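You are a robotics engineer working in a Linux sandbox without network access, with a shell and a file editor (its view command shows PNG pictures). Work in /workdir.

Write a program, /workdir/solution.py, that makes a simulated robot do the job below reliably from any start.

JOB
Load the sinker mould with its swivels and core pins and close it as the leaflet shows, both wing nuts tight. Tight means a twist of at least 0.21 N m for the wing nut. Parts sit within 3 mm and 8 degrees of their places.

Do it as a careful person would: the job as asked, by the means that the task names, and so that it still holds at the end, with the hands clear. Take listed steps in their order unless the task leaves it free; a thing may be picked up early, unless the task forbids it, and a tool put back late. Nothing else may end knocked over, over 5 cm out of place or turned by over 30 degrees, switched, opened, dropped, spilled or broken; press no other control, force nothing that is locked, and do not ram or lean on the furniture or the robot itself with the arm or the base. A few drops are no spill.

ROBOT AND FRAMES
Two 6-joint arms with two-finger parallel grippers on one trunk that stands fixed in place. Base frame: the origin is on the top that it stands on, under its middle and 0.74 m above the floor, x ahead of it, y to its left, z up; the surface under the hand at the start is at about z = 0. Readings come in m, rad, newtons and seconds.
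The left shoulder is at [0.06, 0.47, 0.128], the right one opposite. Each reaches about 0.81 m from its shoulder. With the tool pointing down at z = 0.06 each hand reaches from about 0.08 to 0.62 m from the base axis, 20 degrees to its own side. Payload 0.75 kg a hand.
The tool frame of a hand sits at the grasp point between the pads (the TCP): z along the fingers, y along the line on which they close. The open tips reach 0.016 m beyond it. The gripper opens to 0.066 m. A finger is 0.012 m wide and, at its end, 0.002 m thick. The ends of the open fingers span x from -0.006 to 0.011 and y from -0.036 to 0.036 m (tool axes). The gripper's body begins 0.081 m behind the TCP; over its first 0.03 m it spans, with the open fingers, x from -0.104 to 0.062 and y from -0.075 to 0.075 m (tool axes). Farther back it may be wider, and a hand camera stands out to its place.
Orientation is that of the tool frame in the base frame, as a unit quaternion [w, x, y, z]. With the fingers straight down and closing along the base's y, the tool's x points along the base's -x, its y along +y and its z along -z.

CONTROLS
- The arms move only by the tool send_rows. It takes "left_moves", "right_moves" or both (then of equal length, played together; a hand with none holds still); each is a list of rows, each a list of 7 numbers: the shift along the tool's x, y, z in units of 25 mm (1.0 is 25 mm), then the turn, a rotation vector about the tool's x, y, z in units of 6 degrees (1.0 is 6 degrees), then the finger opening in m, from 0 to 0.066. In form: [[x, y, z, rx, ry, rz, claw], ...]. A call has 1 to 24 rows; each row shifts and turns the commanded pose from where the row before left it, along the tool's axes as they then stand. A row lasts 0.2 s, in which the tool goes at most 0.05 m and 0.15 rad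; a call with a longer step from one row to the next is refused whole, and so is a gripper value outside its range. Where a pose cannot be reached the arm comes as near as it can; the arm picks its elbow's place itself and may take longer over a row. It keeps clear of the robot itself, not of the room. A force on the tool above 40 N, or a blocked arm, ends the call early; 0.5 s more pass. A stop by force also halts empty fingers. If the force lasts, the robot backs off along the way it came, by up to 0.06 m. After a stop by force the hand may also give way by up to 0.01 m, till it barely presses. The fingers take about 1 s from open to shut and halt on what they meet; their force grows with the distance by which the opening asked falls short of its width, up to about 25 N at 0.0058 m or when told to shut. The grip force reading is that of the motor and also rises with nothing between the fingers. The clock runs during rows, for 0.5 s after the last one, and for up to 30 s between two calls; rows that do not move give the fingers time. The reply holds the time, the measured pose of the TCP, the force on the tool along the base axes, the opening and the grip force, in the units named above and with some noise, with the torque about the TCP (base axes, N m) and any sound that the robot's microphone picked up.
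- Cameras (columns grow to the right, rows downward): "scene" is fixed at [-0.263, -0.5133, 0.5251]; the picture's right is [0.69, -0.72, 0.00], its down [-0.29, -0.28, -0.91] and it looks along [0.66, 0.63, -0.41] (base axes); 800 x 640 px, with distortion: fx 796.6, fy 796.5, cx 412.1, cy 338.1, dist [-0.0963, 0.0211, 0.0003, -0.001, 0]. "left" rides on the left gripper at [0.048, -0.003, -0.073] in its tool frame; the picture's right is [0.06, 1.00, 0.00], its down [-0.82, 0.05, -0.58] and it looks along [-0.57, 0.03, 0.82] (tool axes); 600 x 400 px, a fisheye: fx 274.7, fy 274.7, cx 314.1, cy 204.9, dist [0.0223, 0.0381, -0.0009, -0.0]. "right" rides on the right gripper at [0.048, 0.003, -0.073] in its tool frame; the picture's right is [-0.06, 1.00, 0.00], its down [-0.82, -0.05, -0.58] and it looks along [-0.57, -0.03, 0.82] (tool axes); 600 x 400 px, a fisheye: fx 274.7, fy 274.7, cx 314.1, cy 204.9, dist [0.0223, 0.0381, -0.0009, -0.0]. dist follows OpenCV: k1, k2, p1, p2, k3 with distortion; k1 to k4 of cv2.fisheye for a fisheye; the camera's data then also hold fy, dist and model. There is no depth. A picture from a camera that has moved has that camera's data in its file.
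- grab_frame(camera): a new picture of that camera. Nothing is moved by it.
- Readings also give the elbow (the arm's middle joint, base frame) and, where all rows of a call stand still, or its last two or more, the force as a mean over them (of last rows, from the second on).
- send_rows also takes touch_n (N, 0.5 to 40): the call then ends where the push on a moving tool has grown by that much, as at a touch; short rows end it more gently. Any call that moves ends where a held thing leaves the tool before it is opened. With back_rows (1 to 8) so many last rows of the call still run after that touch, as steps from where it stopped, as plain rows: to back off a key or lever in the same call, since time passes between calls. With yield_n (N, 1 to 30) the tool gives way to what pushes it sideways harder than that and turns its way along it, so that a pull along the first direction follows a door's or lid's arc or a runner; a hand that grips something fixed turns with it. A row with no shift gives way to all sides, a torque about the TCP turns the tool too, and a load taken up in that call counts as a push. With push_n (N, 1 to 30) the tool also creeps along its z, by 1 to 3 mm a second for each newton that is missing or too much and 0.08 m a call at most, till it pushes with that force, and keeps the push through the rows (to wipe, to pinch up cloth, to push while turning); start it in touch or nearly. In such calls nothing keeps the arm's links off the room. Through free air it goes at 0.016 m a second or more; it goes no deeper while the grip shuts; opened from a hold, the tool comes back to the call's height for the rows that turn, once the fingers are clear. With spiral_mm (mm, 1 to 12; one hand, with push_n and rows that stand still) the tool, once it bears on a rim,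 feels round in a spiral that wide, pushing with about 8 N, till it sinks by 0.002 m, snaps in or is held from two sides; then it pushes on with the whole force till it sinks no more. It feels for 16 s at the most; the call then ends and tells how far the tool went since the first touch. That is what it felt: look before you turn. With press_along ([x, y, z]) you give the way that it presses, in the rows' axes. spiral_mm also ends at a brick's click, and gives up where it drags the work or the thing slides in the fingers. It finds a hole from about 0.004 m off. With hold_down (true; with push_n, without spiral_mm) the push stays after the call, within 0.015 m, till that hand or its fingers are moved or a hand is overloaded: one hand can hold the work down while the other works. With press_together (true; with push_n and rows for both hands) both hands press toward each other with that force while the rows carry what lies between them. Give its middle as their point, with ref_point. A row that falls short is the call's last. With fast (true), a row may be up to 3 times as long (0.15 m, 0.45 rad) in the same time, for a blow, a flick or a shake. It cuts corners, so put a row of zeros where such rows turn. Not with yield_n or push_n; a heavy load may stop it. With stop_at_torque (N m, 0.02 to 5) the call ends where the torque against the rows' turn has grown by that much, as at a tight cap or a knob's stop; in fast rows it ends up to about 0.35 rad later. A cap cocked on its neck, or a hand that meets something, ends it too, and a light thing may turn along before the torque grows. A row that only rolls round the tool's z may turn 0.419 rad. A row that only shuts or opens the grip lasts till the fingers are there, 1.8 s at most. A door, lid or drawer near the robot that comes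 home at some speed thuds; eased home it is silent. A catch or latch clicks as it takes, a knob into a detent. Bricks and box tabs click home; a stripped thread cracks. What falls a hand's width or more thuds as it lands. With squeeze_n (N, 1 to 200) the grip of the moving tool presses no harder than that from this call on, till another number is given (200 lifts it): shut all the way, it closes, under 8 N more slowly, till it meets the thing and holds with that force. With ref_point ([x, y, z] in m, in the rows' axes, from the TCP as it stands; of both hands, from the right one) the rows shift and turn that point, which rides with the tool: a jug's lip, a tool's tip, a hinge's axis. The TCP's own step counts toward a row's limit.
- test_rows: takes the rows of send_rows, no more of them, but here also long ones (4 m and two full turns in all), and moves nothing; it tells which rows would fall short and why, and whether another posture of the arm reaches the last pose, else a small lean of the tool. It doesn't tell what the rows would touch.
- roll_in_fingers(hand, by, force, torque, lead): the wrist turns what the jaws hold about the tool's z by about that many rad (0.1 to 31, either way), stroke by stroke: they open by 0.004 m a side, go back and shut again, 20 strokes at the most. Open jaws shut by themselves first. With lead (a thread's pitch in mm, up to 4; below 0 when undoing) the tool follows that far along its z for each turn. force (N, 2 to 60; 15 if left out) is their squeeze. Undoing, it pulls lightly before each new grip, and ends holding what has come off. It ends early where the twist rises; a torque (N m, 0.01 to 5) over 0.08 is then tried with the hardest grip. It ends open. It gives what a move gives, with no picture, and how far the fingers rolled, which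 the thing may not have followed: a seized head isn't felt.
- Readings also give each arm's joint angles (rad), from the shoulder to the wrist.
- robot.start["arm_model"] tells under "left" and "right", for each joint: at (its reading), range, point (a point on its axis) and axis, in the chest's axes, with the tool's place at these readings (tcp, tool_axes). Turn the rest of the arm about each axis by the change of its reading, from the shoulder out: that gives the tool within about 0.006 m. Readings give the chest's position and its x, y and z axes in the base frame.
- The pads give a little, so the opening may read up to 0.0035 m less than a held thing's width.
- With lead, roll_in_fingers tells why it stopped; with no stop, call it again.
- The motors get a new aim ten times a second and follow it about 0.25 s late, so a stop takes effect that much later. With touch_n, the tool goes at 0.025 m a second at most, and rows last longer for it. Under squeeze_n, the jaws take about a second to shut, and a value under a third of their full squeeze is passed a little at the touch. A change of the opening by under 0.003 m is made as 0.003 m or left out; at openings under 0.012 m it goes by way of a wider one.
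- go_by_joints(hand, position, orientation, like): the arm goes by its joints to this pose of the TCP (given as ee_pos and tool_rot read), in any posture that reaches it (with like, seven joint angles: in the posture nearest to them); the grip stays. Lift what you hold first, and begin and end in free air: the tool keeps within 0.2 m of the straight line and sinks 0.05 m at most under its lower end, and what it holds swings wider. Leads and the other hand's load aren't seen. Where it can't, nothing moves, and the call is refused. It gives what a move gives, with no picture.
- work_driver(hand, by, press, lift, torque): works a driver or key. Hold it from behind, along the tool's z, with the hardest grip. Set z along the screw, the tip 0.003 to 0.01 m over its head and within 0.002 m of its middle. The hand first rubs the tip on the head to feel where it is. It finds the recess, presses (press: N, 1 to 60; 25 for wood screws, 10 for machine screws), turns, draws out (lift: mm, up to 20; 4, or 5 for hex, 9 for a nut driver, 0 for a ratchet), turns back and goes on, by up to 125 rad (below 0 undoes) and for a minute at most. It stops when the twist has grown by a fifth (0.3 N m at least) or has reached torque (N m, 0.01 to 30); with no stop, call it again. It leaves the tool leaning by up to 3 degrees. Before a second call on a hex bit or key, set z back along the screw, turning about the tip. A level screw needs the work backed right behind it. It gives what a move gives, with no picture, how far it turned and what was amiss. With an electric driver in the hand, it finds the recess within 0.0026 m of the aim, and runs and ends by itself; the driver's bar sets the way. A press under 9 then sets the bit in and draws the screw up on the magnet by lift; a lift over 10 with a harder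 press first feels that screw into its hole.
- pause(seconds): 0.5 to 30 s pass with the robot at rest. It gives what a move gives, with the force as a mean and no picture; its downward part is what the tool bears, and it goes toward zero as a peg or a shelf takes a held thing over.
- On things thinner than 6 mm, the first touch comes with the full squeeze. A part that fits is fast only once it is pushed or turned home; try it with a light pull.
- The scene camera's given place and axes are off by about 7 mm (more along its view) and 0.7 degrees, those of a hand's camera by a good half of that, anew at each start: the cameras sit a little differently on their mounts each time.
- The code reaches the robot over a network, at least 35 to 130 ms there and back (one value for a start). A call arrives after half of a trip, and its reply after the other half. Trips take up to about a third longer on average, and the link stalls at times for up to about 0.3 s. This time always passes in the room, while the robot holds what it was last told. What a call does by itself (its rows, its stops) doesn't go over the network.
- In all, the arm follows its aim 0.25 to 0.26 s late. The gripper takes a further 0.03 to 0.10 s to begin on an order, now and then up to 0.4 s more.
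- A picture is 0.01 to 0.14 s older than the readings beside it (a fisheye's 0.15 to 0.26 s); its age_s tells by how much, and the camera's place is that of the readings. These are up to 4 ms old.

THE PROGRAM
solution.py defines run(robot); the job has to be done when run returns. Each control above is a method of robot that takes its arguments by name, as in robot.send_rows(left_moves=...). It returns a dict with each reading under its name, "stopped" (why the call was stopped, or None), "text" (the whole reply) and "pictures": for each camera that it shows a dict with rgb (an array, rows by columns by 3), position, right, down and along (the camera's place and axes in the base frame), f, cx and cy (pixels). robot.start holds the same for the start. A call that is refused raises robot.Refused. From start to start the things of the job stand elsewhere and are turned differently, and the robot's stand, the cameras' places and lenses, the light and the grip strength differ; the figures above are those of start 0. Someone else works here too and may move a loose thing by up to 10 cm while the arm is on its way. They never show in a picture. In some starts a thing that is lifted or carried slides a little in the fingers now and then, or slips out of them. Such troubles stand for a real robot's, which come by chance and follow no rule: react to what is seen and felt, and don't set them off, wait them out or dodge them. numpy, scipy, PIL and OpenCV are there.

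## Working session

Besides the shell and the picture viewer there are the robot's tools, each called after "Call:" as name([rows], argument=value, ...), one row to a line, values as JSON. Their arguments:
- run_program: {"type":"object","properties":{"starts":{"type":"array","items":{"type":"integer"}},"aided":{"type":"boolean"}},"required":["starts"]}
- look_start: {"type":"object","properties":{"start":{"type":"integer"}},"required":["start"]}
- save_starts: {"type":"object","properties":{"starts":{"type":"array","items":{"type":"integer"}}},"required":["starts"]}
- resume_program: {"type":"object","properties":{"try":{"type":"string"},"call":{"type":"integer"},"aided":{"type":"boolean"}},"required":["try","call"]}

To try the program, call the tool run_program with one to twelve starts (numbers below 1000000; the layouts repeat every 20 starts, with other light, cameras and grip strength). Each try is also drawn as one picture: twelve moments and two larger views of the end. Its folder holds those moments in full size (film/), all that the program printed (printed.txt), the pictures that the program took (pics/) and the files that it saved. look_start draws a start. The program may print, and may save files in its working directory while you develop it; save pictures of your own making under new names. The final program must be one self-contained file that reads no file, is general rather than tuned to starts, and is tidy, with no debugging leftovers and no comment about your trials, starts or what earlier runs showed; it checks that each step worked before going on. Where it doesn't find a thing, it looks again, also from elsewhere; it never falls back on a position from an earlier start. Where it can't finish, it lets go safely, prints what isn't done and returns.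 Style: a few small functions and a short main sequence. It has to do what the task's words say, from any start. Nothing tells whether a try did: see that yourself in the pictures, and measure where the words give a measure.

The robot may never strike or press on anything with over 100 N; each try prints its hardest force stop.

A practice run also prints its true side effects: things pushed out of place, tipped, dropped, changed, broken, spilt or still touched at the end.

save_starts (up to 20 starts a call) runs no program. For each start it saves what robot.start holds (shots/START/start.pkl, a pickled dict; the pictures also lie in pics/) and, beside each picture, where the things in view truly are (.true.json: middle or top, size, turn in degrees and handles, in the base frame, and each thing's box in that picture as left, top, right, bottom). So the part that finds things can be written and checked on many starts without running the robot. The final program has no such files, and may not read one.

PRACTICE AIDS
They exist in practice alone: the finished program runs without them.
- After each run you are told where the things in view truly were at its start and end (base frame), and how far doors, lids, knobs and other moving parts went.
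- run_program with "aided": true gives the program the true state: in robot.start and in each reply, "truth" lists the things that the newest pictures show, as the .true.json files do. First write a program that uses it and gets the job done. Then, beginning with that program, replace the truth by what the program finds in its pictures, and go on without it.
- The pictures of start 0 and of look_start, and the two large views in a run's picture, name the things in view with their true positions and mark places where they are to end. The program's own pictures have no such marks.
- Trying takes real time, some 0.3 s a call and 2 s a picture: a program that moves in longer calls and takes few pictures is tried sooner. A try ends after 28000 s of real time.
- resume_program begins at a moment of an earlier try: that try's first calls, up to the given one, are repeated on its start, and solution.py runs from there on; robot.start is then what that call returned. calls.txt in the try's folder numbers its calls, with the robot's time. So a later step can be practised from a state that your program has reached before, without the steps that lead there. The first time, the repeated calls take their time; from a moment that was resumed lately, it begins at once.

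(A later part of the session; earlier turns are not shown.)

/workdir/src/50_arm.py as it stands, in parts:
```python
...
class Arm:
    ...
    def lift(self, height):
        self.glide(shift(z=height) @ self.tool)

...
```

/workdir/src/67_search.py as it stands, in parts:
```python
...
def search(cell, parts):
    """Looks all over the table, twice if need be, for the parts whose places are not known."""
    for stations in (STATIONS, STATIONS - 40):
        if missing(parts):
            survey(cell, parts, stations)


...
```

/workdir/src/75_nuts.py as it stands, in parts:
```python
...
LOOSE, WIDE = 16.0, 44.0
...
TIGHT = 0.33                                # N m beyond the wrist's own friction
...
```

```bash
cd /workdir; awk '$1<=111' runs/040_start150/log.txt | cut -c1-170 | grep -v agree | awk '!/recog/ || $0 ~ / 0\.[5-9][0-9] \[/' | head -120; awk '$1>=648 && $1<=655' runs/040_start150/log.txt | cut -c1-170
```

```text
   2     grip (14,) -> 13.9 force 0.1
   5     grip (36,) -> 35.9 force 0.1
   8     grip (66.0,) -> 65.8 force 0.0
  10 bearings left [-355.68 -13.55 -0.36 | -0.0 0.0 0.9] [1.81 2.17 -3.76 | -0.2 0.1 -0.2]
  12     grip (14,) -> 13.6 force 0.1
  15     grip (36,) -> 35.6 force 0.1
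  18     grip (66.0,) -> 65.8 force 0.1
  20 bearings right [-349.04 -14.04 1.32 | 0.1 0.1 -0.6] [4.03 1.40 -3.23 | -0.4 0.1 0.0]
  23 look right 0.83 tip [ -89.9 -299.8  146.5] corr [-0.38 -0.7  -0.1 ] open 65.8
  25 look right 0.76 tip [  21.5 -339.2  153.5] corr [-0.81  0.18  0.29] open 65.8
  27 look right 0.96 tip [ 142.7 -341.5  154.4] corr [-0.08 -1.88 -0.9 ] open 65.8
  29 look right 0.83 tip [ 116.8 -161.1  150. ] corr [ 0.05 -0.    0.29] open 65.8
  31 look right 0.84 tip [  26.9 -143.1  148. ] corr [ 0.54 -0.47 -0.05] open 65.8
  33 look right 0.77 tip [ -90.  -139.1  150.3] corr [0.69 0.06 0.65] open 65.8
  35 look right 0.78 tip [-109.1   23.2  151.6] corr [-1.35 -0.37 -0.61] open 65.8
  37 look right 0.80 tip [ -5.3   3.9 127.8] corr [-0.02  1.09  0.66] open 65.8
  39 look right 0.78 tip [112.5  -0.8 138.9] corr [ 0.39 -0.1   0.52] open 65.8
  42 look left 0.90 tip [146.2 262.4 155.3] corr [-0.07 -1.29 -0.49] open 65.8
  44 look left 0.87 tip [ 31.7 259.6 150.2] corr [ 2.93 -1.41  0.67] open 65.8
  46 look left 0.82 tip [-107.3  227.5  145.7] corr [-0.66  2.38 -0.09] open 65.8
  46   scan [2.00 3.00 0.00 | 0.0 0.0 0.0]
  46   refit 0.94 d [-0.98 0.93 2.78 | -0.2 0.4 -0.8] at [1.04 6.3  4.1 ] tilt 0.5 -0.4
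  46  recog collar [140.   8.  24.] 2 13 0.90 [135.2   0.9  22.4] tilt 4
  48 look left 0.77 tip [101.2  -4.4  77.5] corr [-0.69 -0.67  0.51] open 65.8
  50 look left 0.78 tip [127.5  40.1  57.8] corr [ 0.14 -0.29 -0.81] open 65.8
  50  recog collar [ 127. -136.   24.] 2 13 0.89 [ 129.1 -139.2   22.5] tilt 3
  53 look right 0.82 tip [ 126.4 -169.9   74.6] corr [-0.09 -0.84 -0.57] open 65.8
  55 look right 0.77 tip [ 104.9 -121.8   80.7] corr [-0.11  0.38 -0.17] open 65.8
  55  recog collar [ 127. -136.   24.] 2 13 0.90 [ 128.8 -139.1   22.7] tilt 2
  55   refit 0.93 d [0.11 0.06 0.09 | -0.5 0.7 0.0] at [ 128.88 -139.06   22.59] tilt 0.8 -0.7
  55  recog collar [ -88. -434.    6.] 2 13 0.65 [ -89.7 -435.5    8.3] tilt 95
  55  recog wing nut [ -88. -434.    6.] 2 156 0.78 [ -83.7 -430.9    7.6] tilt 98
  58 look right 0.92 tip [ -92.4 -392.4  105.5] corr [-0.56  0.46  0.03] open 65.8
  60 look right 0.92 tip [ -54.6 -420.3  106.1] corr [-0.25 -0.25  0.06] open 65.8
  60  recog wing nut [ -88. -434.    6.] 2 156 0.77 [ -84.4 -431.     6.4] tilt 98
  60   scan [1.00 -0.00 0.00 | 0.0 0.0 0.0]
  60   refit 0.74 d [-0.83 0.06 -0.11 | 0.0 -0.3 -0.5] at [ -84.22 -430.99    6.79] tilt 97.8 13.5
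  60  recog collar [ -27. -301.   24.] 2 13 0.53 [ -25.9 -291.    24.1] tilt 90
  60  recog wing nut [ -27. -301.   24.] 2 156 0.81 [ -19.6 -301.5   29.2] tilt 118
  62 look right 0.74 tip [ -32.  -328.5   72.8] corr [-0.56  0.1  -0.83] open 65.8
  64 look right 0.68 tip [ -30.4 -277.8   73.4] corr [0.28 0.13 0.06] open 65.8
  64  recog wing nut [ -27. -301.   24.] 2 156 0.90 [ -18.9 -301.3   26.6] tilt 115
  64   refit 0.88 d [-0.10 0.05 -0.43 | 0.4 1.4 -0.1] at [ -18.97 -301.21   27.07] tilt 116.6 -0.2
  64  recog collar [-10.  21.  40.] 2 13 0.52 [-7.  27.4 33.2] tilt 91
  64  recog collar [  27. -500.    5.] 1 13 0.50 [  20.7 -501.2    7.3] tilt 98
  66 look right 0.70 tip [151.5 -29.9  79.7] corr [0.26 0.13 2.44] open 65.8
  68 look right 0.70 tip [104.3  -2.4  66. ] corr [-0.15  0.46 -0.68] open 65.8
  70 look right 0.81 tip [  98.6 -440.2  107. ] corr [-0.46 -0.41 -0.46] open 65.8
  72 look right 0.78 tip [  94.6 -395.8  110.8] corr [-0.04  0.08 -0.62] open 65.8
  72  recog collar [ 100. -418.    5.] 2 1500 0.51 [ 110.7 -418.6    7.5] tilt 126
  74 look right 0.75 tip [ 117.4 -430.9  112. ] corr [-0.15  0.08  0.18] open 65.8
  76 look right 0.81 tip [  79.7 -410.   107.7] corr [ 1.01 -0.9   0.68] open 65.8
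  76   refit 0.39 d [-0.16 -0.12 -0.02 | 0.4 0.3 0.5] at [ 110.57 -418.7     7.47] tilt 126.3 27.2
  78 look right 0.93 tip [ 112.5 -445.4  112.6] corr [-0.76  0.39 -0.14] open 65.8
  80 look right 0.85 tip [ 113.3 -400.7  112.5] corr [-0.2  -0.23 -0.18] open 65.8
  80  recog collar [ 118. -422.    6.] 2 1500 0.57 [ 109.8 -419.1    9.8] tilt 27
  82 look right 0.69 tip [ 137.1 -434.8  112.5] corr [ 0.19  0.52 -0.13] open 65.8
  84 look right 0.84 tip [  98.1 -414.8  107.9] corr [ 0.72 -0.06  0.07] open 65.8
  84   refit 0.25 d [0.09 -0.01 -0.20 | 0.0 -0.1 -0.0] at [ 109.93 -419.15    9.6 ] tilt 26.7 -8.6
  86 look right 0.68 tip [  81.4 -454.   107.7] corr [-0.44  0.36 -0.17] open 65.8
  88 look right 0.68 tip [  78.  -408.7  111.3] corr [ 0.38 -0.48 -0.28] open 65.8
  91 look right 0.73 tip [-107.3 -360.7   63.5] corr [-1.93  0.01  0.49] open 65.8
  93 look right 0.77 tip [-132.6 -402.7   65.8] corr [-0.06 -0.04  0.29] open 65.8
  96 look right 0.75 tip [ 140.9 -403.6   76.4] corr [-0.17 -1.14  0.32] open 65.8
  98 look right 0.95 tip [ 141.9 -354.    75.2] corr [ 0.65  0.18 -0.44] open 65.8
 101 look left 0.89 tip [138.3 350.4  78. ] corr [-1.81  1.43  2.31] open 65.8
 103 look left 0.49 tip [145.1 395.5  71.1] corr [ 1.02 -0.24 -0.01] open 65.8
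 105 look left 0.75 tip [-23.6  40.7  95.8] corr [-0.75 -0.58 -2.3 ] open 65.8
 107 look left 0.78 tip [-0.5 83.8 87.9] corr [ 0.08 -0.08  0.1 ] open 65.8
 107  recog collar [-11.  62.  40.] 2 1500 0.52 [-7.1 56.  32. ] tilt 91
 109 look left 0.80 tip [  2.2  38.8 100.2] corr [-0.13  0.25  1.1 ] open 65.8
 111 look left 0.80 tip [-26.4  78.2  84.3] corr [ 0.68 -0.89 -0.93] open 65.8
 111   refit 0.61 d [0.67 0.00 0.80 | -0.3 -0.0 1.4] at [-6.43 56.04 32.77] tilt 90.6 26.7
 111   refit 0.27 d [0.17 -0.08 0.41 | -0.5 0.0 0.4] at [-6.93 55.96 32.11] tilt 89.5 30.0
 111 STATE found
 111 === plan dowel left w 8 tilt 0 q [-0.4  0.3  0.1 -0.   1.1  0.1]
 648 look right 0.71 tip [  6.1 -50.4 113.1] corr [ 0.3  -0.    0.36] open 34.5
 648   scan [0.00 0.00 -2.00 | 0.0 0.0 0.0]
 648   refit 0.97 d [0.54 -0.17 -0.57 | 0.4 -0.7 -0.1] at [42.54 -0.17 52.43] tilt 0.8 0.7
 648 SEATED sprue plate [ 0.54 -0.17  0.43] 0.8 deg
 648 STATE 9
 648 === plan collar left w 16 tilt 0 q [-1.   0.6 -0.3  0.   1.2  0.6]
 651 look left 0.76 tip [-44.9  42.1  91.7] corr [-0.83  0.87 -0.53] open 24.9
 651   refit 0.39 d [0.21 -0.10 0.09 | -0.2 0.0 1.4] at [-6.71 55.86 31.79] tilt 89.8 30.0
 652     glide z 67.8 miss [0.24 0.76 2.  ] rot [-0.   0.2 -0.4] push -1.0 
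 653     glide z 52.8 miss [0.06 0.95 1.84] rot [-0.2  0.  -0.4] push 3.0 
 654 look left 0.67 tip [-6.2 56.3 54.9] corr [ 0.45 -0.47  0.32] open 24.9
 654   scan [1.00 0.00 -0.00 | 0.0 0.0 0.0]
 654   refit 0.43 d [0.58 -0.17 0.29 | -1.2 0.0 0.9] at [-5.13 55.7  31.99] tilt 88.8 30.0
 654   agree 0.60
```

```bash
cd /workdir; awk '$1>=838 && $1<=1000' runs/040_start153/log.txt | cut -c1-150 | grep -v agree | awk '!/recog/ || $0 ~ / 0\.[5-9][0-9] \[/' | head -170
```

```text
 838 look left 0.79 tip [  0.8 100.1 144.8] corr [-0.01 -0.68  0.13] open 39.2
 838   refit 0.84 d [0.28 0.10 0.52 | -0.6 0.1 0.4] at [42.28 98.1  75.52] tilt 0.6 -0.1
 838   refit 0.58 d [0.35 -0.07 0.17 | -1.3 -0.5 -4.1] at [42.35 97.93 75.17] tilt 1.4 0.2
 838   refit 0.54 d [0.29 -0.12 0.26 | -1.7 -0.4 2.1] at [42.29 97.88 75.26] tilt 1.7 -1.2
 838   refit 0.55 d [0.43 -0.40 -0.27 | -1.4 -0.4 0.0] at [42.43 97.6  74.73] tilt 1.4 -1.4
 838   refit 0.52 d [0.40 -0.10 0.11 | -1.5 -0.7 2.2] at [42.4  97.9  75.11] tilt 1.6 -1.6
 838   refit 0.48 d [0.22 -0.04 0.33 | -1.4 0.5 -0.0] at [42.22 97.96 75.33] tilt 1.5 -0.5
 838 SEATED wing nut [0.28 0.1  0.52] 0.7 deg
 838 === plan screw left tilt 12 q [-0.9  0.7 -0.6 -0.   1.2 -1.4]
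 840 look left 0.87 tip [ 42.9  98.8 117.2] corr [0.54 0.62 0.38] open 44.2
 851     sink z 79.0 miss [-0.44 -0.48 -0.71] rot [-1.2 -0.8 -0.1] push 2.3 True
 853     creep q -1.39 0.13 aim -1.38 open 44.2 [41.14 99.07 85.51]
 854     creep q -1.30 0.14 aim -1.28 open 44.2 [41.34 99.38 85.34]
 855     creep q -1.19 0.03 aim -1.18 open 44.2 [40.72 99.02 85.64]
 856     creep q -1.09 0.10 aim -1.09 open 44.2 [41.27 99.03 85.29]
 857     creep q -1.00 0.15 aim -0.99 open 44.2 [42.17 98.51 85.26]
 858     creep q -0.89 0.05 aim -0.89 open 44.2 [41.67 99.38 84.58]
 859     grip (16.0,) -> 16.2 force 0.1
 860     creep q 1.87 0.15 aim 1.89 open 16.5 [44.22 97.41 83.13]
 860   stroke q 1.87 twist 0.15 idle 0.10 open 16.5 [44.22 97.41 83.13]
 861     grip (44.0,) -> 44.5 force 0.0
 862     creep q -1.58 -0.07 aim -1.59 open 44.5 [39.6  94.51 78.66]
 867     grip (16.0,) -> 16.5 force 0.3
 868     creep q 1.88 0.08 aim 1.89 open 15.4 [41.65 92.22 90.43]
 868   stroke q 1.88 twist 0.08 idle 0.10 open 15.4 [41.65 92.22 90.43]
 869     grip (44.0,) -> 44.5 force 0.0
 870     creep q -1.58 -0.08 aim -1.59 open 44.5 [43.92 96.05 85.38]
 874     grip (16.0,) -> 16.5 force 0.5
 875     creep q 1.88 0.10 aim 1.89 open 15.1 [42.48 97.97 84.91]
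 875   stroke q 1.88 twist 0.10 idle 0.10 open 15.1 [42.48 97.97 84.91]
 876     grip (44.0,) -> 44.2 force 0.1
 877     creep q -1.58 -0.08 aim -1.59 open 44.2 [41.96 96.44 80.14]
 879     grip (0,) -> 12.3 force 33.1
 880     creep q 1.87 0.14 aim 1.89 open 12.0 [43.44 98.79 80.61]
 880   stroke q 1.87 twist 0.14 idle 0.10 open 12.0 [43.44 98.79 80.61]
 881     grip (44.0,) -> 44.0 force 0.0
 882     creep q -1.57 -0.09 aim -1.59 open 44.0 [43.29 96.81 82.17]
 884     grip (0,) -> 12.9 force 32.8
 885     creep q 1.87 0.11 aim 1.89 open 12.3 [43.77 99.36 80.18]
 885   stroke q 1.87 twist 0.11 idle 0.10 open 12.3 [43.77 99.36 80.18]
 886     grip (44.0,) -> 44.2 force 0.1
 887     creep q -1.58 -0.13 aim -1.59 open 44.2 [42.17 96.53 79.44]
 889     grip (0,) -> 12.3 force 33.2
 890     creep q 1.88 0.13 aim 1.89 open 12.0 [44.56 99.4  77.74]
 890   stroke q 1.88 twist 0.13 idle 0.10 open 12.0 [44.56 99.4  77.74]
 891     grip (44.0,) -> 44.2 force 0.1
 892     creep q -1.57 -0.08 aim -1.59 open 44.2 [43.16 96.61 80.96]
 894     grip (0,) -> 12.0 force 32.7
 895     creep q 1.87 0.12 aim 1.89 open 11.2 [44.59 99.41 81.13]
 895   stroke q 1.87 twist 0.12 idle 0.10 open 11.2 [44.59 99.41 81.13]
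 896     grip (44.0,) -> 44.2 force 0.1
 897     creep q -1.58 -0.09 aim -1.59 open 44.2 [41.78 97.23 78.36]
 899     grip (0,) -> 12.3 force 32.5
 900     creep q 1.87 0.13 aim 1.89 open 11.2 [44.67 99.16 80.66]
 900   stroke q 1.87 twist 0.13 idle 0.10 open 11.2 [44.67 99.16 80.66]
 901     grip (44.0,) -> 44.2 force 0.0
 902     creep q -1.58 -0.06 aim -1.59 open 44.2 [42.96 96.19 81.26]
 904     grip (0,) -> 12.0 force 33.3
 905     creep q 1.88 0.14 aim 1.89 open 11.5 [44.36 99.15 79.85]
 905   stroke q 1.88 twist 0.14 idle 0.10 open 11.5 [44.36 99.15 79.85]
 906     grip (44.0,) -> 44.5 force 0.1
 907     creep q -1.57 -0.07 aim -1.59 open 44.5 [42.86 96.73 77.77]
 909     grip (0,) -> 12.3 force 33.8
 910     creep q 1.88 0.13 aim 1.89 open 11.5 [44.05 98.86 78.25]
 910   stroke q 1.88 twist 0.13 idle 0.10 open 11.5 [44.05 98.86 78.25]
 911     grip (44.0,) -> 43.7 force 0.0
 912     creep q -1.58 -0.08 aim -1.59 open 43.7 [43.18 96.51 79.77]
 917     grip (0,) -> 10.9 force 32.9
 918 STOPPED send_rows stopped in row 5 (left hand): the held thing left the tool; the commanded pose is now the measured one
 919     creep q -0.94 -0.06 aim -0.95 open 0.0 [ 45.91 101.95  85.78]
 920     creep q -0.85 0.05 aim -0.85 open 0.0 [ 45.72 102.27  85.82]
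 921     creep q -0.76 0.01 aim -0.75 open 0.0 [ 45.87 101.98  85.18]
 922     creep q -0.65 0.08 aim -0.65 open 0.0 [ 45.65 102.52  85.13]
 923     creep q 1.88 0.12 aim 1.89 open 0.0 [ 47.68 101.6   85.77]
 923   stroke q 1.88 twist 0.12 idle 0.10 open 0.0 [ 47.68 101.6   85.77]
 924     grip (44.0,) -> 43.1 force 0.0
 925 STOPPED send_rows stopped in row 8 (left hand): the force on the tool passed its limit at 40 N (the readings are from after the stop); the comman
 926     creep q 1.08 -0.05 aim 1.08 open 44.2 [ 35.12 101.54  84.36]
 931     grip (0,) -> 21.3 force 33.3
 932     creep q 1.89 0.14 aim 1.90 open 19.9 [52.81 94.53 84.36]
 932   stroke q 1.89 twist 0.14 idle 0.10 open 19.9 [52.81 94.53 84.36]
 933     grip (44.0,) -> 42.6 force 0.1
 934     creep q -1.58 -0.22 aim -1.59 open 44.2 [39.87 87.04 72.8 ]
 939     grip (0,) -> 0.0 force 23.7
 940     creep q 1.88 0.05 aim 1.89 open 0.0 [ 60.36 109.81  85.05]
 940   stroke q 1.88 twist 0.05 idle 0.10 open 0.0 [ 60.36 109.81  85.05]
 941     grip (44.0,) -> 44.0 force 0.1
 942     creep q -1.58 -0.10 aim -1.59 open 44.0 [ 55.64 107.16  84.67]
 947     grip (0,) -> 0.0 force 25.9
 948     creep q 1.87 0.06 aim 1.89 open 0.0 [37.39 90.81 83.97]
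 948   stroke q 1.87 twist 0.06 idle 0.10 open 0.0 [37.39 90.81 83.97]
 949     grip (44.0,) -> 43.7 force 0.0
 950     creep q -1.58 -0.07 aim -1.59 open 43.7 [31.23 86.11 82.63]
 955     grip (0,) -> 0.0 force 24.9
 956     creep q 1.87 0.08 aim 1.89 open 0.0 [ 62.7  114.83  78.39]
 956   stroke q 1.87 twist 0.08 idle 0.10 open 0.0 [ 62.7  114.83  78.39]
 957     grip (44.0,) -> 44.2 force 0.2
 958     creep q -1.58 -0.09 aim -1.59 open 44.2 [ 57.27 110.09  79.09]
 963     grip (0,) -> 0.0 force 25.8
 965     creep q 1.87 0.11 aim 1.89 open 0.0 [32.09 89.77 80.96]
 965   stroke q 1.87 twist 0.11 idle 0.10 open 0.0 [32.09 89.77 80.96]
 966     grip (44.0,) -> 44.2 force 0.0
 967     creep q -1.59 -0.11 aim -1.59 open 44.2 [30.13 88.09 81.08]
 972     grip (0,) -> 17.4 force 33.2
 973     creep q 1.87 0.20 aim 1.89 open 4.5 [57.66 99.73 82.71]
 974     creep q 1.97 0.24 aim 1.99 open 4.5 [57.04 99.93 82.57]
 975     creep q 2.07 0.21 aim 2.09 open 4.2 [56.57 99.72 82.6 ]
 976     creep q 2.17 0.20 aim 2.19 open 4.2 [56.59 98.95 82.78]
 977     creep q 2.27 0.24 aim 2.29 open 3.9 [55.36 98.92 82.74]
 978     creep q 2.37 0.22 aim 2.39 open 3.6 [54.49 97.97 82.79]
 979     creep q 2.48 0.16 aim 2.49 open 2.8 [52.67 97.47 82.77]
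 979   stroke q 2.48 twist 0.16 idle 0.10 open 2.8 [52.67 97.47 82.77]
 980     grip (44.0,) -> 44.0 force 0.0
 982     creep q -1.59 -0.05 aim -1.59 open 44.0 [44.33 98.99 83.11]
 985     grip (0,) -> 12.3 force 33.1
 986     creep q 1.87 0.10 aim 1.89 open 10.6 [40.58 99.35 80.8 ]
 986   stroke q 1.87 twist 0.10 idle 0.10 open 10.6 [40.58 99.35 80.8 ]
 987     grip (44.0,) -> 43.7 force 0.1
 988     creep q -1.59 -0.11 aim -1.59 open 43.7 [42.58 96.8  82.59]
 990     glide z 107.1 miss [ 3.37 -4.8   0.39] rot [0.1 0.2 0.4] push -4.0 
 991 look left 0.82 tip [ 42.   96.3 107. ] corr [-0.21 -0.91 -0.51] open 43.7
 992     glide z 129.3 miss [-0.51 -6.47  2.46] rot [-0.   0.   0.2] push 0.6 
 993 look left 0.80 tip [ 25.4 138.9 131.5] corr [-0.44 -0.5  -0.26] open 43.7
 993   scan [0.00 0.00 -5.00 | 0.0 0.0 -4.7]
 993   refit 0.72 d [0.29 0.05 -0.09 | 0.0 -0.8 -1.7] at [42.29 98.05 69.91] tilt 0.8 0.8
 993   scan [0.00 -0.00 -4.00 | 0.0 0.0 -9.4]
 993   refit 0.49 d [0.10 -0.02 -0.60 | -0.9 -0.6 0.4] at [42.1  97.98 70.4 ] tilt 1.1 0.3
 993   scan [-0.00 0.00 -4.00 | 0.0 0.0 -9.4]
 993   refit 0.34 d [-0.05 -0.00 -0.53 | -0.3 0.6 -1.6] at [41.95 98.   70.47] tilt 0.6 -0.6
 993   scan [0.00 0.00 -4.00 | 0.0 0.0 0.0]
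 993   refit 0.36 d [-0.03 0.01 -0.60 | -0.8 0.3 1.0] at [41.97 98.01 70.4 ] tilt 0.8 -0.8
 993   scan [-0.00 0.00 -5.00 | 0.0 0.0 14.1]
 993   refit 0.43 d [0.41 0.15 -0.35 | 0.7 -1.5 1.2] at [42.41 98.15 69.65] tilt 1.7 -0.5
 993   scan [-0.00 0.00 -4.00 | 0.0 0.0 9.4]
 993   refit 0.51 d [0.12 0.18 -0.77 | 1.4 -0.1 1.3] at [42.12 98.18 70.23] tilt 1.5 0.4
 993 TROUBLE a wing nut does not run down its stud
 994     grip (51.7,) -> 51.5 force 0.2
 995     glide z 161.5 miss [ 4.24 -4.17  9.85] rot [-0.8 -0.7  0.4] push -3.1 
 995 SEATED wing nut [ 0.29  0.05 -5.09] 6.4 deg
 995 === plan screw left tilt 12 q [-0.9  0.7 -0.6 -0.   1.2 -1.3]
 997 look left 0.83 tip [ 48.2  95.5 115.6] corr [0.69 0.56 0.72] open 43.7
```

```bash
cd /workdir; cat > /tmp/st.py <<'E'
import re,glob,numpy as np
np.set_printoptions(precision=1,suppress=True,linewidth=200)
for d in sorted(glob.glob('runs/037_*')+glob.glob('runs/040_*')):
    segs=[];cur=None
    for l in open(d+'/log.txt'):
        if 'plan screw' in l: cur=dict(head=l.split('screw')[1].strip(),f=[],b=[],o=[],oe=[],n0=int(l[:4]),stop=0); segs.append(cur)
        elif '=== plan' in l: cur=None
        elif cur is not None:
            m=re.search(r'(stroke|TIGHT) q .*open ([\d.]+) \[(.*)\]',l)
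            if m: cur['f'].append([float(x) for x in m[3].split()]); cur['oe'].append(float(m[2])); cur['n1']=int(l[:4])
            m=re.search(r'creep q -1\.[56]\d .* aim -1\.[56]\d open 4\d\.\d \[(.*)\]',l)
            if m and cur['f']: cur['b'].append([float(x) for x in m[1].split()])
            m=re.search(r'grip \(0,\) -> ([\d.]+)',l)
            if m: cur['o'].append(float(m[1]))
            if 'left the tool' in l: cur['stop']+=1
    for s in segs:
        if not s['b']: continue
        f,b=np.array(s['f']),np.array(s['b']); c=np.array([42,98*np.sign(f[0,1]),79])
        print(d[5:],s['head'][:34],'n',len(f),'calls',s['n1']-s['n0'],'F',(f-c).mean(0),(f-c).std(0),'B',(b-c).mean(0),(b-c).std(0),'grip %.1f-%.1f end %.1f'%(min(s['o']),max(s['o']),min(s['oe'])),s['stop'])
E
python3 /tmp/st.py
```

```text
037_start83 left tilt 0 q [-0.8  0.6 -0.3  0.  n 13 calls 100 F [-0.1  0.2 -0. ] [0.6 0.6 1.9] B [ 0.8 -1.7  2. ] [0.6 1.1 2. ] grip 11.4-12.7 end 11.0 0
037_start83 right tilt 0 q [ 0.8  0.6 -0.4  0. n 12 calls 102 F [0.9 1.9 0.8] [1.1 1.9 2.6] B [7.9 1.1 2.2] [1.1 1.  2. ] grip 11.8-12.7 end 10.8 1
037_start84 left tilt 0 q [-0.8  0.5 -0.4  0.  n 13 calls 100 F [ 0.4  0.8 -0.7] [0.6 0.9 1.6] B [ 0.7 -1.8  1.4] [0.7 1.  1.9] grip 11.6-12.6 end 11.1 0
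037_start84 right tilt 0 q [ 0.9  0.6 -0.4  0. n 12 calls 92 F [ 0.7  3.  -1.1] [2.3 2.  1.9] B [8.2 0.9 1.1] [1.  0.9 2.9] grip 11.2-12.6 end 9.9 0
037_start85 left tilt 0 q [-0.7  0.4 -0.1  0.  n 13 calls 99 F [-0.1  0.2 -0.3] [0.9 0.8 1.8] B [ 1.2 -1.7  1.7] [0.7 0.7 1.8] grip 11.2-12.4 end 10.6 0
037_start85 right tilt 8 q [ 0.9  0.6 -0.5  0. n 12 calls 101 F [2.7 0.8 0.1] [3.  4.2 2.5] B [ 8.4 -0.1  0.7] [1.6 3.  3.4] grip 11.2-12.4 end 10.3 2
037_start89 left tilt 0 q [-0.8  0.5 -0.3  0.  n 13 calls 104 F [ 1.1  1.1 -0.7] [0.8 1.1 1.6] B [ 0.8 -1.6  1.2] [0.5 1.4 1.9] grip 10.6-12.5 end 10.6 0
037_start89 right tilt 0 q [ 0.8  0.6 -0.4 -0. n 13 calls 111 F [ 3.   8.1 -0.4] [3.7 5.2 1.9] B [8.5 1.5 1.1] [3.5 0.9 2.2] grip 11.0-12.5 end 7.2 1
037_start92 left tilt 0 q [-0.8  0.5 -0.3 -0.  n 13 calls 103 F [-0.3  0.  -0.7] [0.7 0.5 1.6] B [ 0.9 -1.8  2. ] [0.6 0.9 1.8] grip 11.1-12.6 end 10.7 0
037_start92 right tilt 0 q [ 0.8  0.6 -0.4 -0. n 12 calls 87 F [-0.6  3.8 -1.3] [2.2 2.1 1.9] B [8.4 1.  2. ] [1.1 1.7 1.3] grip 10.4-26.3 end 7.8 0
037_start98 left tilt 0 q [-0.6  0.3  0.  -0.  n 13 calls 101 F [ 0.6  0.5 -0.1] [0.6 0.9 1.3] B [ 1.2 -1.5  1.3] [0.8 1.7 1.3] grip 10.5-12.5 end 10.5 0
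037_start98 left tilt 12 q [-0.9  0.7 -0.5 -0. n 13 calls 99 F [2.1 1.  0.7] [1.  0.5 1.3] B [ 0.7 -1.8  1.3] [0.7 0.8 2.2] grip 11.5-12.7 end 10.7 0
040_start140 left tilt 0 q [-0.7  0.3  0.   0.  n 13 calls 95 F [ 1.  -0.1 -0.8] [2.1 1.  1.5] B [ 0.8 -1.5  0.9] [0.9 1.3 1. ] grip 11.6-27.3 end 4.3 0
040_start140 left tilt 12 q [-0.9  0.7 -0.6  0. n 14 calls 122 F [1.7 0.4 1.8] [2.1 0.9 3.3] B [ 0.9 -2.   3. ] [1.3 0.9 4.1] grip 7.6-28.4 end 0.0 1
040_start146 left tilt 0 q [-0.8  0.5 -0.3  0.  n 13 calls 94 F [ 0.4  0.6 -0.3] [0.8 0.8 1.8] B [ 1.  -1.3  1.6] [0.8 0.7 2. ] grip 11.2-12.5 end 10.9 0
040_start146 right tilt 0 q [ 0.9  0.6 -0.4  0. n 12 calls 84 F [-1.  -0.7 -1.2] [1.  0.8 1.1] B [1.4 0.8 1.2] [1.2 0.7 1. ] grip 11.2-12.5 end 10.9 0
040_start147 left tilt 0 q [-0.8  0.5 -0.3  0.  n 13 calls 95 F [ 0.5  0.7 -0.4] [0.7 0.8 1.4] B [ 0.8 -1.6  1.4] [0.5 0.9 1.8] grip 11.1-12.6 end 10.7 0
040_start147 right tilt 0 q [ 0.8  0.6 -0.4  0. n 12 calls 88 F [-0.9 -0.6 -0.9] [0.9 0.6 3.1] B [1.6 1.1 1.4] [0.9 0.6 2.6] grip 10.5-12.6 end 10.5 0
040_start148 left tilt 0 q [-0.8  0.5 -0.3  0.  n 13 calls 93 F [ 0.6  0.8 -1.9] [0.7 0.5 1.1] B [ 0.6 -1.4  0.9] [0.6 0.4 1.4] grip 11.7-12.4 end 11.2 0
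040_start148 right tilt 0 q [ 0.8  0.6 -0.4  0. n 12 calls 88 F [-0.5 -0.2 -0.6] [0.9 0.5 1.9] B [1.9 1.4 2.1] [1.2 0.9 2.2] grip 10.6-12.4 end 10.4 0
040_start153 left tilt 12 q [-0.9  0.7 -0.6 -0. n 18 calls 148 F [3.8 0.9 3.2] [7.2 5.8 3.1] B [ 0.7 -1.7  1.6] [6.4 5.8 2.9] grip 0.0-21.3 end 0.0 1
040_start153 left tilt 12 q [-0.9  0.7 -0.6 -0. n 18 calls 174 F [10.   5.1  0.9] [12.9 10.9  4.3] B [3.2 0.2 3. ] [15.1 11.3  3.5] grip 0.0-13.2 end 0.0 5
```

```bash
cd /workdir; awk '$1>=995' runs/040_start153/log.txt | cut -c1-150 | grep -vE "agree|scan|grip \(44" | awk '!/recog/ || $0 ~ / 0\.[6-9][0-9] \[/' | grep -v "  stroke" | head -90
```

```text
 995     glide z 161.5 miss [ 4.24 -4.17  9.85] rot [-0.8 -0.7  0.4] push -3.1 
 995 SEATED wing nut [ 0.29  0.05 -5.09] 6.4 deg
 995 === plan screw left tilt 12 q [-0.9  0.7 -0.6 -0.   1.2 -1.3]
 997 look left 0.83 tip [ 48.2  95.5 115.6] corr [0.69 0.56 0.72] open 43.7
1009     sink z 79.0 miss [-0.48 -1.21  0.06] rot [-0.5 -0.3  0.1] push 1.9 True
1011     creep q -1.28 0.09 aim -1.26 open 43.7 [44.85 94.3  85.99]
1012     creep q -1.18 0.12 aim -1.16 open 43.7 [45.57 93.5  85.53]
1013     creep q -1.08 0.08 aim -1.06 open 43.7 [45.52 93.33 85.87]
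1014     creep q -0.98 0.11 aim -0.96 open 43.7 [45.2  94.19 86.09]
1015     creep q -0.88 0.03 aim -0.86 open 43.7 [45.42 94.   85.85]
1016     creep q -0.78 0.05 aim -0.77 open 43.7 [45.68 94.64 85.99]
1017     grip (0,) -> 2.0 force 32.3
1018 STOPPED send_rows stopped in row 15 (left hand): the held thing left the tool; the commanded pose is now the measured one
1019     creep q 1.20 -0.10 aim 1.19 open 0.0 [47.08 94.4  87.18]
1020     creep q 1.28 0.08 aim 1.29 open 0.0 [47.72 93.7  87.47]
1021     creep q 1.38 0.09 aim 1.39 open 0.0 [47.64 93.91 86.82]
1022     creep q 1.48 0.14 aim 1.49 open 0.0 [48.39 93.53 86.24]
1023     creep q 1.89 0.09 aim 1.90 open 0.0 [48.48 93.06 83.69]
1025     creep q -1.58 -0.11 aim -1.59 open 44.2 [48.64 93.99 85.54]
1029     grip (0,) -> 11.2 force 33.0
1030 STOPPED send_rows stopped in row 18 (left hand): the held thing left the tool; the commanded pose is now the measured one
1031     creep q 0.97 -0.01 aim 0.97 open 0.0 [41.76 97.64 86.19]
1032     creep q 1.06 0.11 aim 1.07 open 0.0 [44.08 96.74 85.74]
1033     creep q 1.16 0.08 aim 1.17 open 0.0 [44.15 96.78 85.7 ]
1034     creep q 1.27 0.06 aim 1.27 open 0.0 [44.13 96.89 85.66]
1035     creep q 1.90 0.06 aim 1.90 open 0.0 [45.04 95.65 85.67]
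1037     creep q -1.59 -0.08 aim -1.59 open 43.7 [40.59 94.36 88.37]
1040     grip (0,) -> 10.9 force 33.2
1041 STOPPED send_rows stopped in row 10 (left hand): the held thing left the tool; the commanded pose is now the measured one
1042     creep q -0.23 -0.07 aim -0.23 open 0.0 [ 44.48 102.03  86.18]
1043     creep q -0.14 0.08 aim -0.13 open 0.0 [ 44.82 101.94  85.98]
1044     creep q -0.04 0.10 aim -0.03 open 0.0 [ 45.49 101.83  86.1 ]
1045     creep q 0.06 0.08 aim 0.07 open 0.0 [ 45.47 102.77  86.08]
1046     creep q 1.89 0.04 aim 1.89 open 0.0 [ 48.11 101.33  85.71]
1048     creep q -1.58 -0.08 aim -1.59 open 43.7 [42.86 98.52 86.97]
1052     grip (0,) -> 13.2 force 32.7
1053     creep q 1.88 0.10 aim 1.89 open 0.0 [ 46.8  100.69  83.01]
1055     creep q -1.58 -0.06 aim -1.59 open 44.2 [41.   97.82 76.53]
1058     grip (0,) -> 0.0 force 22.5
1059     creep q 1.88 0.10 aim 1.89 open 0.0 [48.17 99.14 81.11]
1061     creep q -1.58 -0.07 aim -1.59 open 43.4 [43.41 95.2  82.28]
1063     grip (0,) -> 0.0 force 25.9
1064     creep q 1.88 0.07 aim 1.89 open 0.0 [48.07 99.55 78.52]
1066     creep q -1.58 -0.10 aim -1.59 open 43.4 [42.51 95.71 80.89]
1070     grip (0,) -> 7.8 force 32.5
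1071     creep q 1.88 0.08 aim 1.89 open 0.0 [ 46.08 103.36  76.57]
1073     creep q -1.57 -0.14 aim -1.59 open 44.0 [40.58 96.08 82.23]
1075     grip (0,) -> 7.3 force 33.2
1076 STOPPED send_rows stopped in row 12 (left hand): the held thing left the tool; the commanded pose is now the measured one
1077     creep q 0.01 -0.10 aim 0.01 open 0.0 [ 45.34 103.57  84.04]
1078     creep q 0.11 0.06 aim 0.11 open 0.0 [ 46.33 102.97  83.89]
1079     creep q 0.20 0.10 aim 0.21 open 0.0 [ 47.04 103.64  84.01]
1080     creep q 0.30 0.09 aim 0.31 open 0.0 [ 47.26 103.23  84.25]
1081     creep q 1.89 0.11 aim 1.90 open 0.0 [ 48.43 103.13  79.19]
1083     creep q -1.58 -0.16 aim -1.59 open 44.8 [39.92 97.03 82.49]
1088     grip (0,) -> 7.0 force 32.5
1089     creep q 1.87 0.26 aim 1.89 open 4.8 [55.61 94.25 87.88]
1090     creep q 1.97 0.27 aim 1.99 open 5.0 [55.57 94.04 87.94]
1091     creep q 2.07 0.23 aim 2.09 open 5.3 [55.42 93.82 88.05]
1092     creep q 2.17 0.17 aim 2.19 open 5.6 [55.23 93.67 88.34]
1095     creep q -1.58 -0.24 aim -1.59 open 43.7 [38.13 92.53 80.24]
1100     grip (0,) -> 0.0 force 26.0
1101     creep q 1.87 0.10 aim 1.89 open 0.0 [ 61.41 115.39  74.17]
1103     creep q -1.58 -0.07 aim -1.59 open 44.5 [ 56.7  112.47  76.7 ]
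1108     grip (0,) -> 6.2 force 32.6
1109 STOPPED send_rows stopped in row 13 (left hand): the held thing left the tool; the commanded pose is now the measured one
1110     creep q 0.14 -0.02 aim 0.15 open 0.0 [42.85 96.62 82.36]
1111     creep q 0.24 0.10 aim 0.25 open 0.0 [44.76 95.43 83.24]
1112     creep q 0.34 0.08 aim 0.34 open 0.0 [44.27 95.46 82.85]
1113     creep q 0.44 0.08 aim 0.44 open 0.0 [45.02 95.61 82.42]
1114     creep q 1.89 0.11 aim 1.90 open 0.0 [46.08 96.11 77.96]
1116     creep q -1.58 -0.11 aim -1.59 open 44.0 [40.71 90.91 83.18]
1121     grip (0,) -> 0.0 force 25.4
1122     creep q 1.87 0.07 aim 1.89 open 0.0 [ 55.98 110.27  77.93]
1124     creep q -1.59 -0.05 aim -1.59 open 44.0 [ 51.76 105.55  83.76]
1129     grip (0,) -> 0.0 force 24.8
1130     creep q 1.88 0.06 aim 1.89 open 0.0 [35.95 91.18 76.11]
1132     creep q -1.58 -0.23 aim -1.59 open 44.8 [22.63 80.12 79.82]
1137     grip (0,) -> 0.0 force 22.2
1138     creep q 1.88 0.09 aim 1.89 open 0.0 [ 82.75 133.16  77.07]
1140     creep q -1.57 -0.06 aim -1.59 open 44.2 [ 79.23 128.1   78.33]
1145     grip (0,) -> 0.0 force 23.5
1147     creep q 1.88 0.08 aim 1.89 open 0.0 [45.72 98.6  80.55]
1149     creep q -1.58 -0.06 aim -1.59 open 44.2 [40.25 92.5  85.52]
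1151     grip (0,) -> 0.0 force 25.8
1152     creep q 1.88 0.09 aim 1.89 open 0.0 [ 45.42 100.27  76.01]
1154     creep q -1.57 -0.25 aim -1.59 open 44.2 [24.16 85.93 78.56]
1159     grip (0,) -> 0.0 force 18.9
1160     creep q 1.88 0.10 aim 1.89 open 0.0 [ 87.67 125.02  72.67]
1162     creep q -1.58 -0.10 aim -1.59 open 44.5 [ 84.36 119.74  77.98]
```

```bash
cd /workdir; awk '/plan screw/{p=1} /=== plan [^s]/{p=0} p' runs/040_start140/log.txt | cut -c1-130 | grep -vE "agree|scan|grip \(44|refit|  stroke|glide" | awk '{ if ($2=="creep" && $4+0<-1.5 && $9+0>40) printf " B%s%s%s%s\n",$10,","$11,","$12,","$13; else if ($2=="creep") printf " | q%s t%s o%s %s,%s,%s%s",$4,$5,$9,$10,$11,$12,$13; else if ($2=="grip") printf "%s grip %s",$1,$5; else print "\n"$0}' | cut -c1-330
```

```text
 835 === plan screw left tilt 0 q [-0.7  0.3  0.   0.   1.2 -1.2]

 837 look left 0.78 tip [ 41.1  93.  116.4] corr [-0.2   0.18  1.43] open 44.0

 843     sink z 79.0 miss [-0.8   1.18 -0.67] rot [ 0.1  0.3 -0.1] push 1.0 True
 | q-1.06 t0.11 o44.0 [42.54,97.46,79.88] | q-0.95 t0.10 o44.0 [42.32,97.78,80.] | q-0.86 t0.12 o44.0 [42.01,98.18,80.18] | q-0.76 t0.09 o44.0 [41.93,98.34,80.37] | q-0.67 t0.09 o44.0 [41.81,98.66,80.07] | q-0.56 t0.08 o44.0 [42.03,98.72,80.17]851 grip 15.9 | q1.88 t0.15 o15.9 [43.2,96.38,77.38] B[41.76,92.97,79.64],
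859 grip 15.9 | q1.88 t0.15 o16.2 [41.81,97.84,78.02] B[42.84,98.07,80.8,]
864 grip 16.2 | q1.88 t0.15 o16.2 [41.88,97.13,78.93] B[42.64,96.87,79.99],
869 grip 11.9 | q1.87 t0.14 o11.9 [42.24,98.09,77.46] B[43.94,96.6,79.99],
874 grip 12.4 | q1.88 t0.13 o12.4 [42.27,98.26,76.97] B[42.53,95.96,79.2,]
879 grip 11.9 | q1.88 t0.16 o11.9 [42.34,98.53,76.73] B[43.59,97.69,80.19],
884 grip 11.9 | q1.87 t0.11 o11.6 [43.08,98.66,79.06] B[42.06,97.35,78.29],
889 grip 12.2 | q1.88 t0.10 o11.9 [43.13,98.67,77.71] B[44.51,96.88,79.39],
897 grip 11.9 | q1.87 t0.14 o11.9 [41.42,98.19,76.94] B[41.92,96.65,79.08],
902 grip 11.9 | q1.87 t0.12 o11.3 [42.34,98.71,78.66] B[43.56,95.86,82.03],
907 grip 11.9 | q1.87 t0.17 o11.3 [41.76,98.48,77.78] B[41.8,97.56,78.77],
912 grip 11.6 | q1.87 t0.22 o11.1 [42.78,98.9,78.17] | q1.96 t0.22 o11.1 [42.84,98.95,78.16] | q2.07 t0.22 o11.1 [42.83,98.82,78.18] | q2.16 t0.33 o11.1 [43.23,98.53,78.36] | q2.26 t0.26 o11.3 [43.23,98.5,78.37] | q2.37 t0.38 o11.3 [43.19,98.48,78.35] | q2.47 t0.19 o11.6 [43.44,98.4,78.48] B[42.64,95.07,80.91],
924 grip 27.3
 925 STOPPED send_rows stopped in row 10 (left hand): the torque grew by the amount asked; the commanded pose is now the measured 
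 | q-0.39 t0.02 o1.9 [49.87,96.63,82.57] | q-0.31 t0.40 o2.2 [50.17,96.57,82.69] | q-0.21 t0.45 o2.7 [49.81,95.85,82.73] | q-0.11 t0.40 o3.5 [49.86,95.65,82.82] | q-0.01 t0.48 o4.3 [50.07,95.42,82.85]
 930   TIGHT q -0.01 twist 0.48 idle 0.10 open 4.3 [50.07 95.42 82.85]
 | q-0.11 t0.24 o3.5 [50.19,95.35,82.84]
 934 look left 0.57 tip [ 51.7  97.3 109.1] corr [ 2.16 -0.82 -1.3 ] open 43.5

 936 look left 0.71 tip [ 79.9 124.6 142. ] corr [ 0.46 -0.26 -0.67] open 43.5

 936 STATE 12

1014 === plan screw left tilt 12 q [-0.9  0.7 -0.6  0.   1.2 -1.4]

1016 look left 0.71 tip [ 44.4 -97.1 120.2] corr [1.14 1.07 0.65] open 44.3

1027     sink z 79.0 miss [-0.88 -1.16  0.02] rot [-1.1 -1.  -0. ] push 3.4 True
 | q-1.33 t0.09 o44.3 [,38.95,-97.784.92] | q-1.23 t0.07 o44.3 [,39.22,-97.7784.91] | q-1.13 t0.06 o44.3 [,39.47,-97.9885.1 | q-1.02 t0.11 o44.3 [,39.62,-97.8285.02] | q-0.93 t0.06 o44.3 [,40.4,-97.4984.55] | q-0.82 t0.13 o44.3 [,40.4,-97.2485.39]1035 grip 16.2 | q1.88 t0.08 o15.4 [,44.66,-97.7279.46] B[,40.74,-100.9,81.16]
1043 grip 15.4 | q1.88 t0.17 o16.2 [,43.18,-98.5485.19] B[,44.69,-100.8,84.3
1048 grip 16.2 | q1.89 t0.16 o15.9 [,44.84,-97.7579.37] B[,43.19,-100.19,82.68]
1056 grip 12.4 | q1.88 t0.22 o10.8 [,43.05,-97.1184.92] | q1.99 t0.13 o10.8 [,43.27,-97.0685.11] B[,42.83,-100.45,81.41]
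1063 grip 12.7 | q1.88 t0.16 o12.2 [,44.32,-96.7779.12] B[,42.53,-99.75,79.78]
1068 grip 12.2 | q1.88 t0.13 o12.2 [,44.34,-96.5978.64] B[,42.55,-100.69,80.88]
1076 grip 10.8
1077 STOPPED send_rows stopped in row 11 (left hand): the held thing left the tool; the commanded pose is now the measured one
 | q-0.06 t-0.06 o0.0 [,43.38,-97.1589.22] | q0.03 t0.14 o0.0 [,43.74,-97.0689.42] | q0.13 t0.12 o0.0 [,44.14,-97.2989.83] | q0.23 t0.10 o0.0 [,44.42,-96.8289.93] | q1.89 t0.02 o0.0 [,46.58,-97.4186.95] B[,42.11,-101.7,91.1
1087 grip 28.4 | q1.88 t0.08 o27.0 [,45.48,-98.7774.12] B[,43.41,-99.51,84.41]
1092 grip 12.4 | q1.87 t0.20 o12.2 [,39.62,-97.3678.21] | q1.98 t0.19 o12.2 [,39.43,-97.1178.38] | q2.08 t0.18 o12.2 [,39.48,-97.0178.42] B[,43.36,-98.95,81.57]
1100 grip 12.4 | q1.88 t0.16 o11.6 [,39.98,-97.1279.19] B[,42.,-99.42,80.12]
1105 grip 11.9 | q1.88 t0.19 o11.1 [,42.32,-96.6880.19] | q1.99 t0.16 o11.1 [,42.41,-96.8280.26] B[,42.64,-98.61,79.36]
1112 grip 11.9 | q1.88 t0.24 o11.1 [,43.06,-96.6779.82] | q1.98 t0.33 o11.1 [,43.17,-96.780.02] | q2.07 t0.31 o11.1 [,43.42,-96.880.16] | q2.18 t0.29 o11.3 [,43.68,-96.7480.44] | q2.28 t0.20 o11.3 [,43.65,-96.9980.57] | q2.38 t0.19 o11.3 [,43.73,-97.1280.74] | q2.48 t0.14 o11.1 [,43.86,-97.2480.89] B[,41.62,-98.94,72.75]
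1126 grip 7.6 | q1.88 t0.11 o0.0 [,47.07,-100.1684.68] B[,45.9,-100.7,86.63]
1132 grip 12.4
1133 STOPPED send_rows stopped in row 11 (left hand): the torque grew by the amount asked; the commanded pose is now the measured 
 | q-0.20 t0.07 o10.8 [,42.51,-97.9879.5 | q-0.12 t0.42 o11.1 [,42.5,-98.0979.5 | q-0.03 t0.46 o11.1 [,42.35,-98.1179.64]
1136   TIGHT q -0.03 twist 0.46 idle 0.09 open 11.1 [ 42.35 -98.11  79.64]
 | q-0.11 t-0.10 o10.8 [,42.43,-97.8979.73]
1140 look left 0.68 tip [ 42.8 -96.9 106.9] corr [ 0.48 -0.43 -1.09] open 43.7

1142 look left 0.68 tip [ 54.8 -51.  134.6] corr [-0.39 -0.81 -0.25] open 43.7

1142 STATE 13
```

```bash
cd /workdir
cat dev/tools.py | sed -n 1,200p | grep -n "def " ; sed -n '/def runviews/,$p' dev/tools.py; ls runs/040_start150 | grep -vE "^[ovs][0-9]"; ls runs/040_start150/pics | head -4; du -sh runs; df -h /workdir | tail -1
```

```text
4:def load(*names):
10:def shot(path):
12:def overlay(pic,groups,scale=2,crop=None,gamma=0.8,r=1):
23:def ortho(pic,origin,u,v,ur,vr,k=8,step=5,gamma=0.8):
38:def getviews(g,f='/workdir/dev/views.pkl'):
43:def best_views(g,V,point,normal,n=3,half=20,u=None,v=None):
52:def runviews(g,d,lo=0,hi=10**9):
61:def picture(g,v):
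def runviews(g,d,lo=0,hi=10**9):
    V=[]; N=[int(f[-8:-4]) for f in sorted(glob.glob(d+'/v*.pkl'))]
    P=sorted([f for f in glob.glob(d+'/pics/*.png') if '/000_' not in f],key=lambda f:int(f.split('/')[-1].split('_')[0]))
    F=dict(zip(N[::-1],P[::-1]))
    for f in sorted(glob.glob(d+'/v*.pkl')):
        n=int(f[-8:-4])
        if not lo<=n<=hi: continue
        v=pickle.load(open(f,'rb')); v['n']=n; v['file']=F[n]; V.append(v)
    return V
def picture(g,v):
    p=g['Picture'](shot(v['file'])); p.camera=v['camera']; p.tool=v['tool']; p.fingers=g['fingers_at'](v['tool'],v['opening']); p.screen(p.fingers); return p
calls.txt
film
film.png
log.txt
pics
printed.txt
solution.py
000_left.json
000_left.png
000_right.json
000_right.png
4.8G	runs
/dev/vda        252G  6.5G   75G   8% /
```

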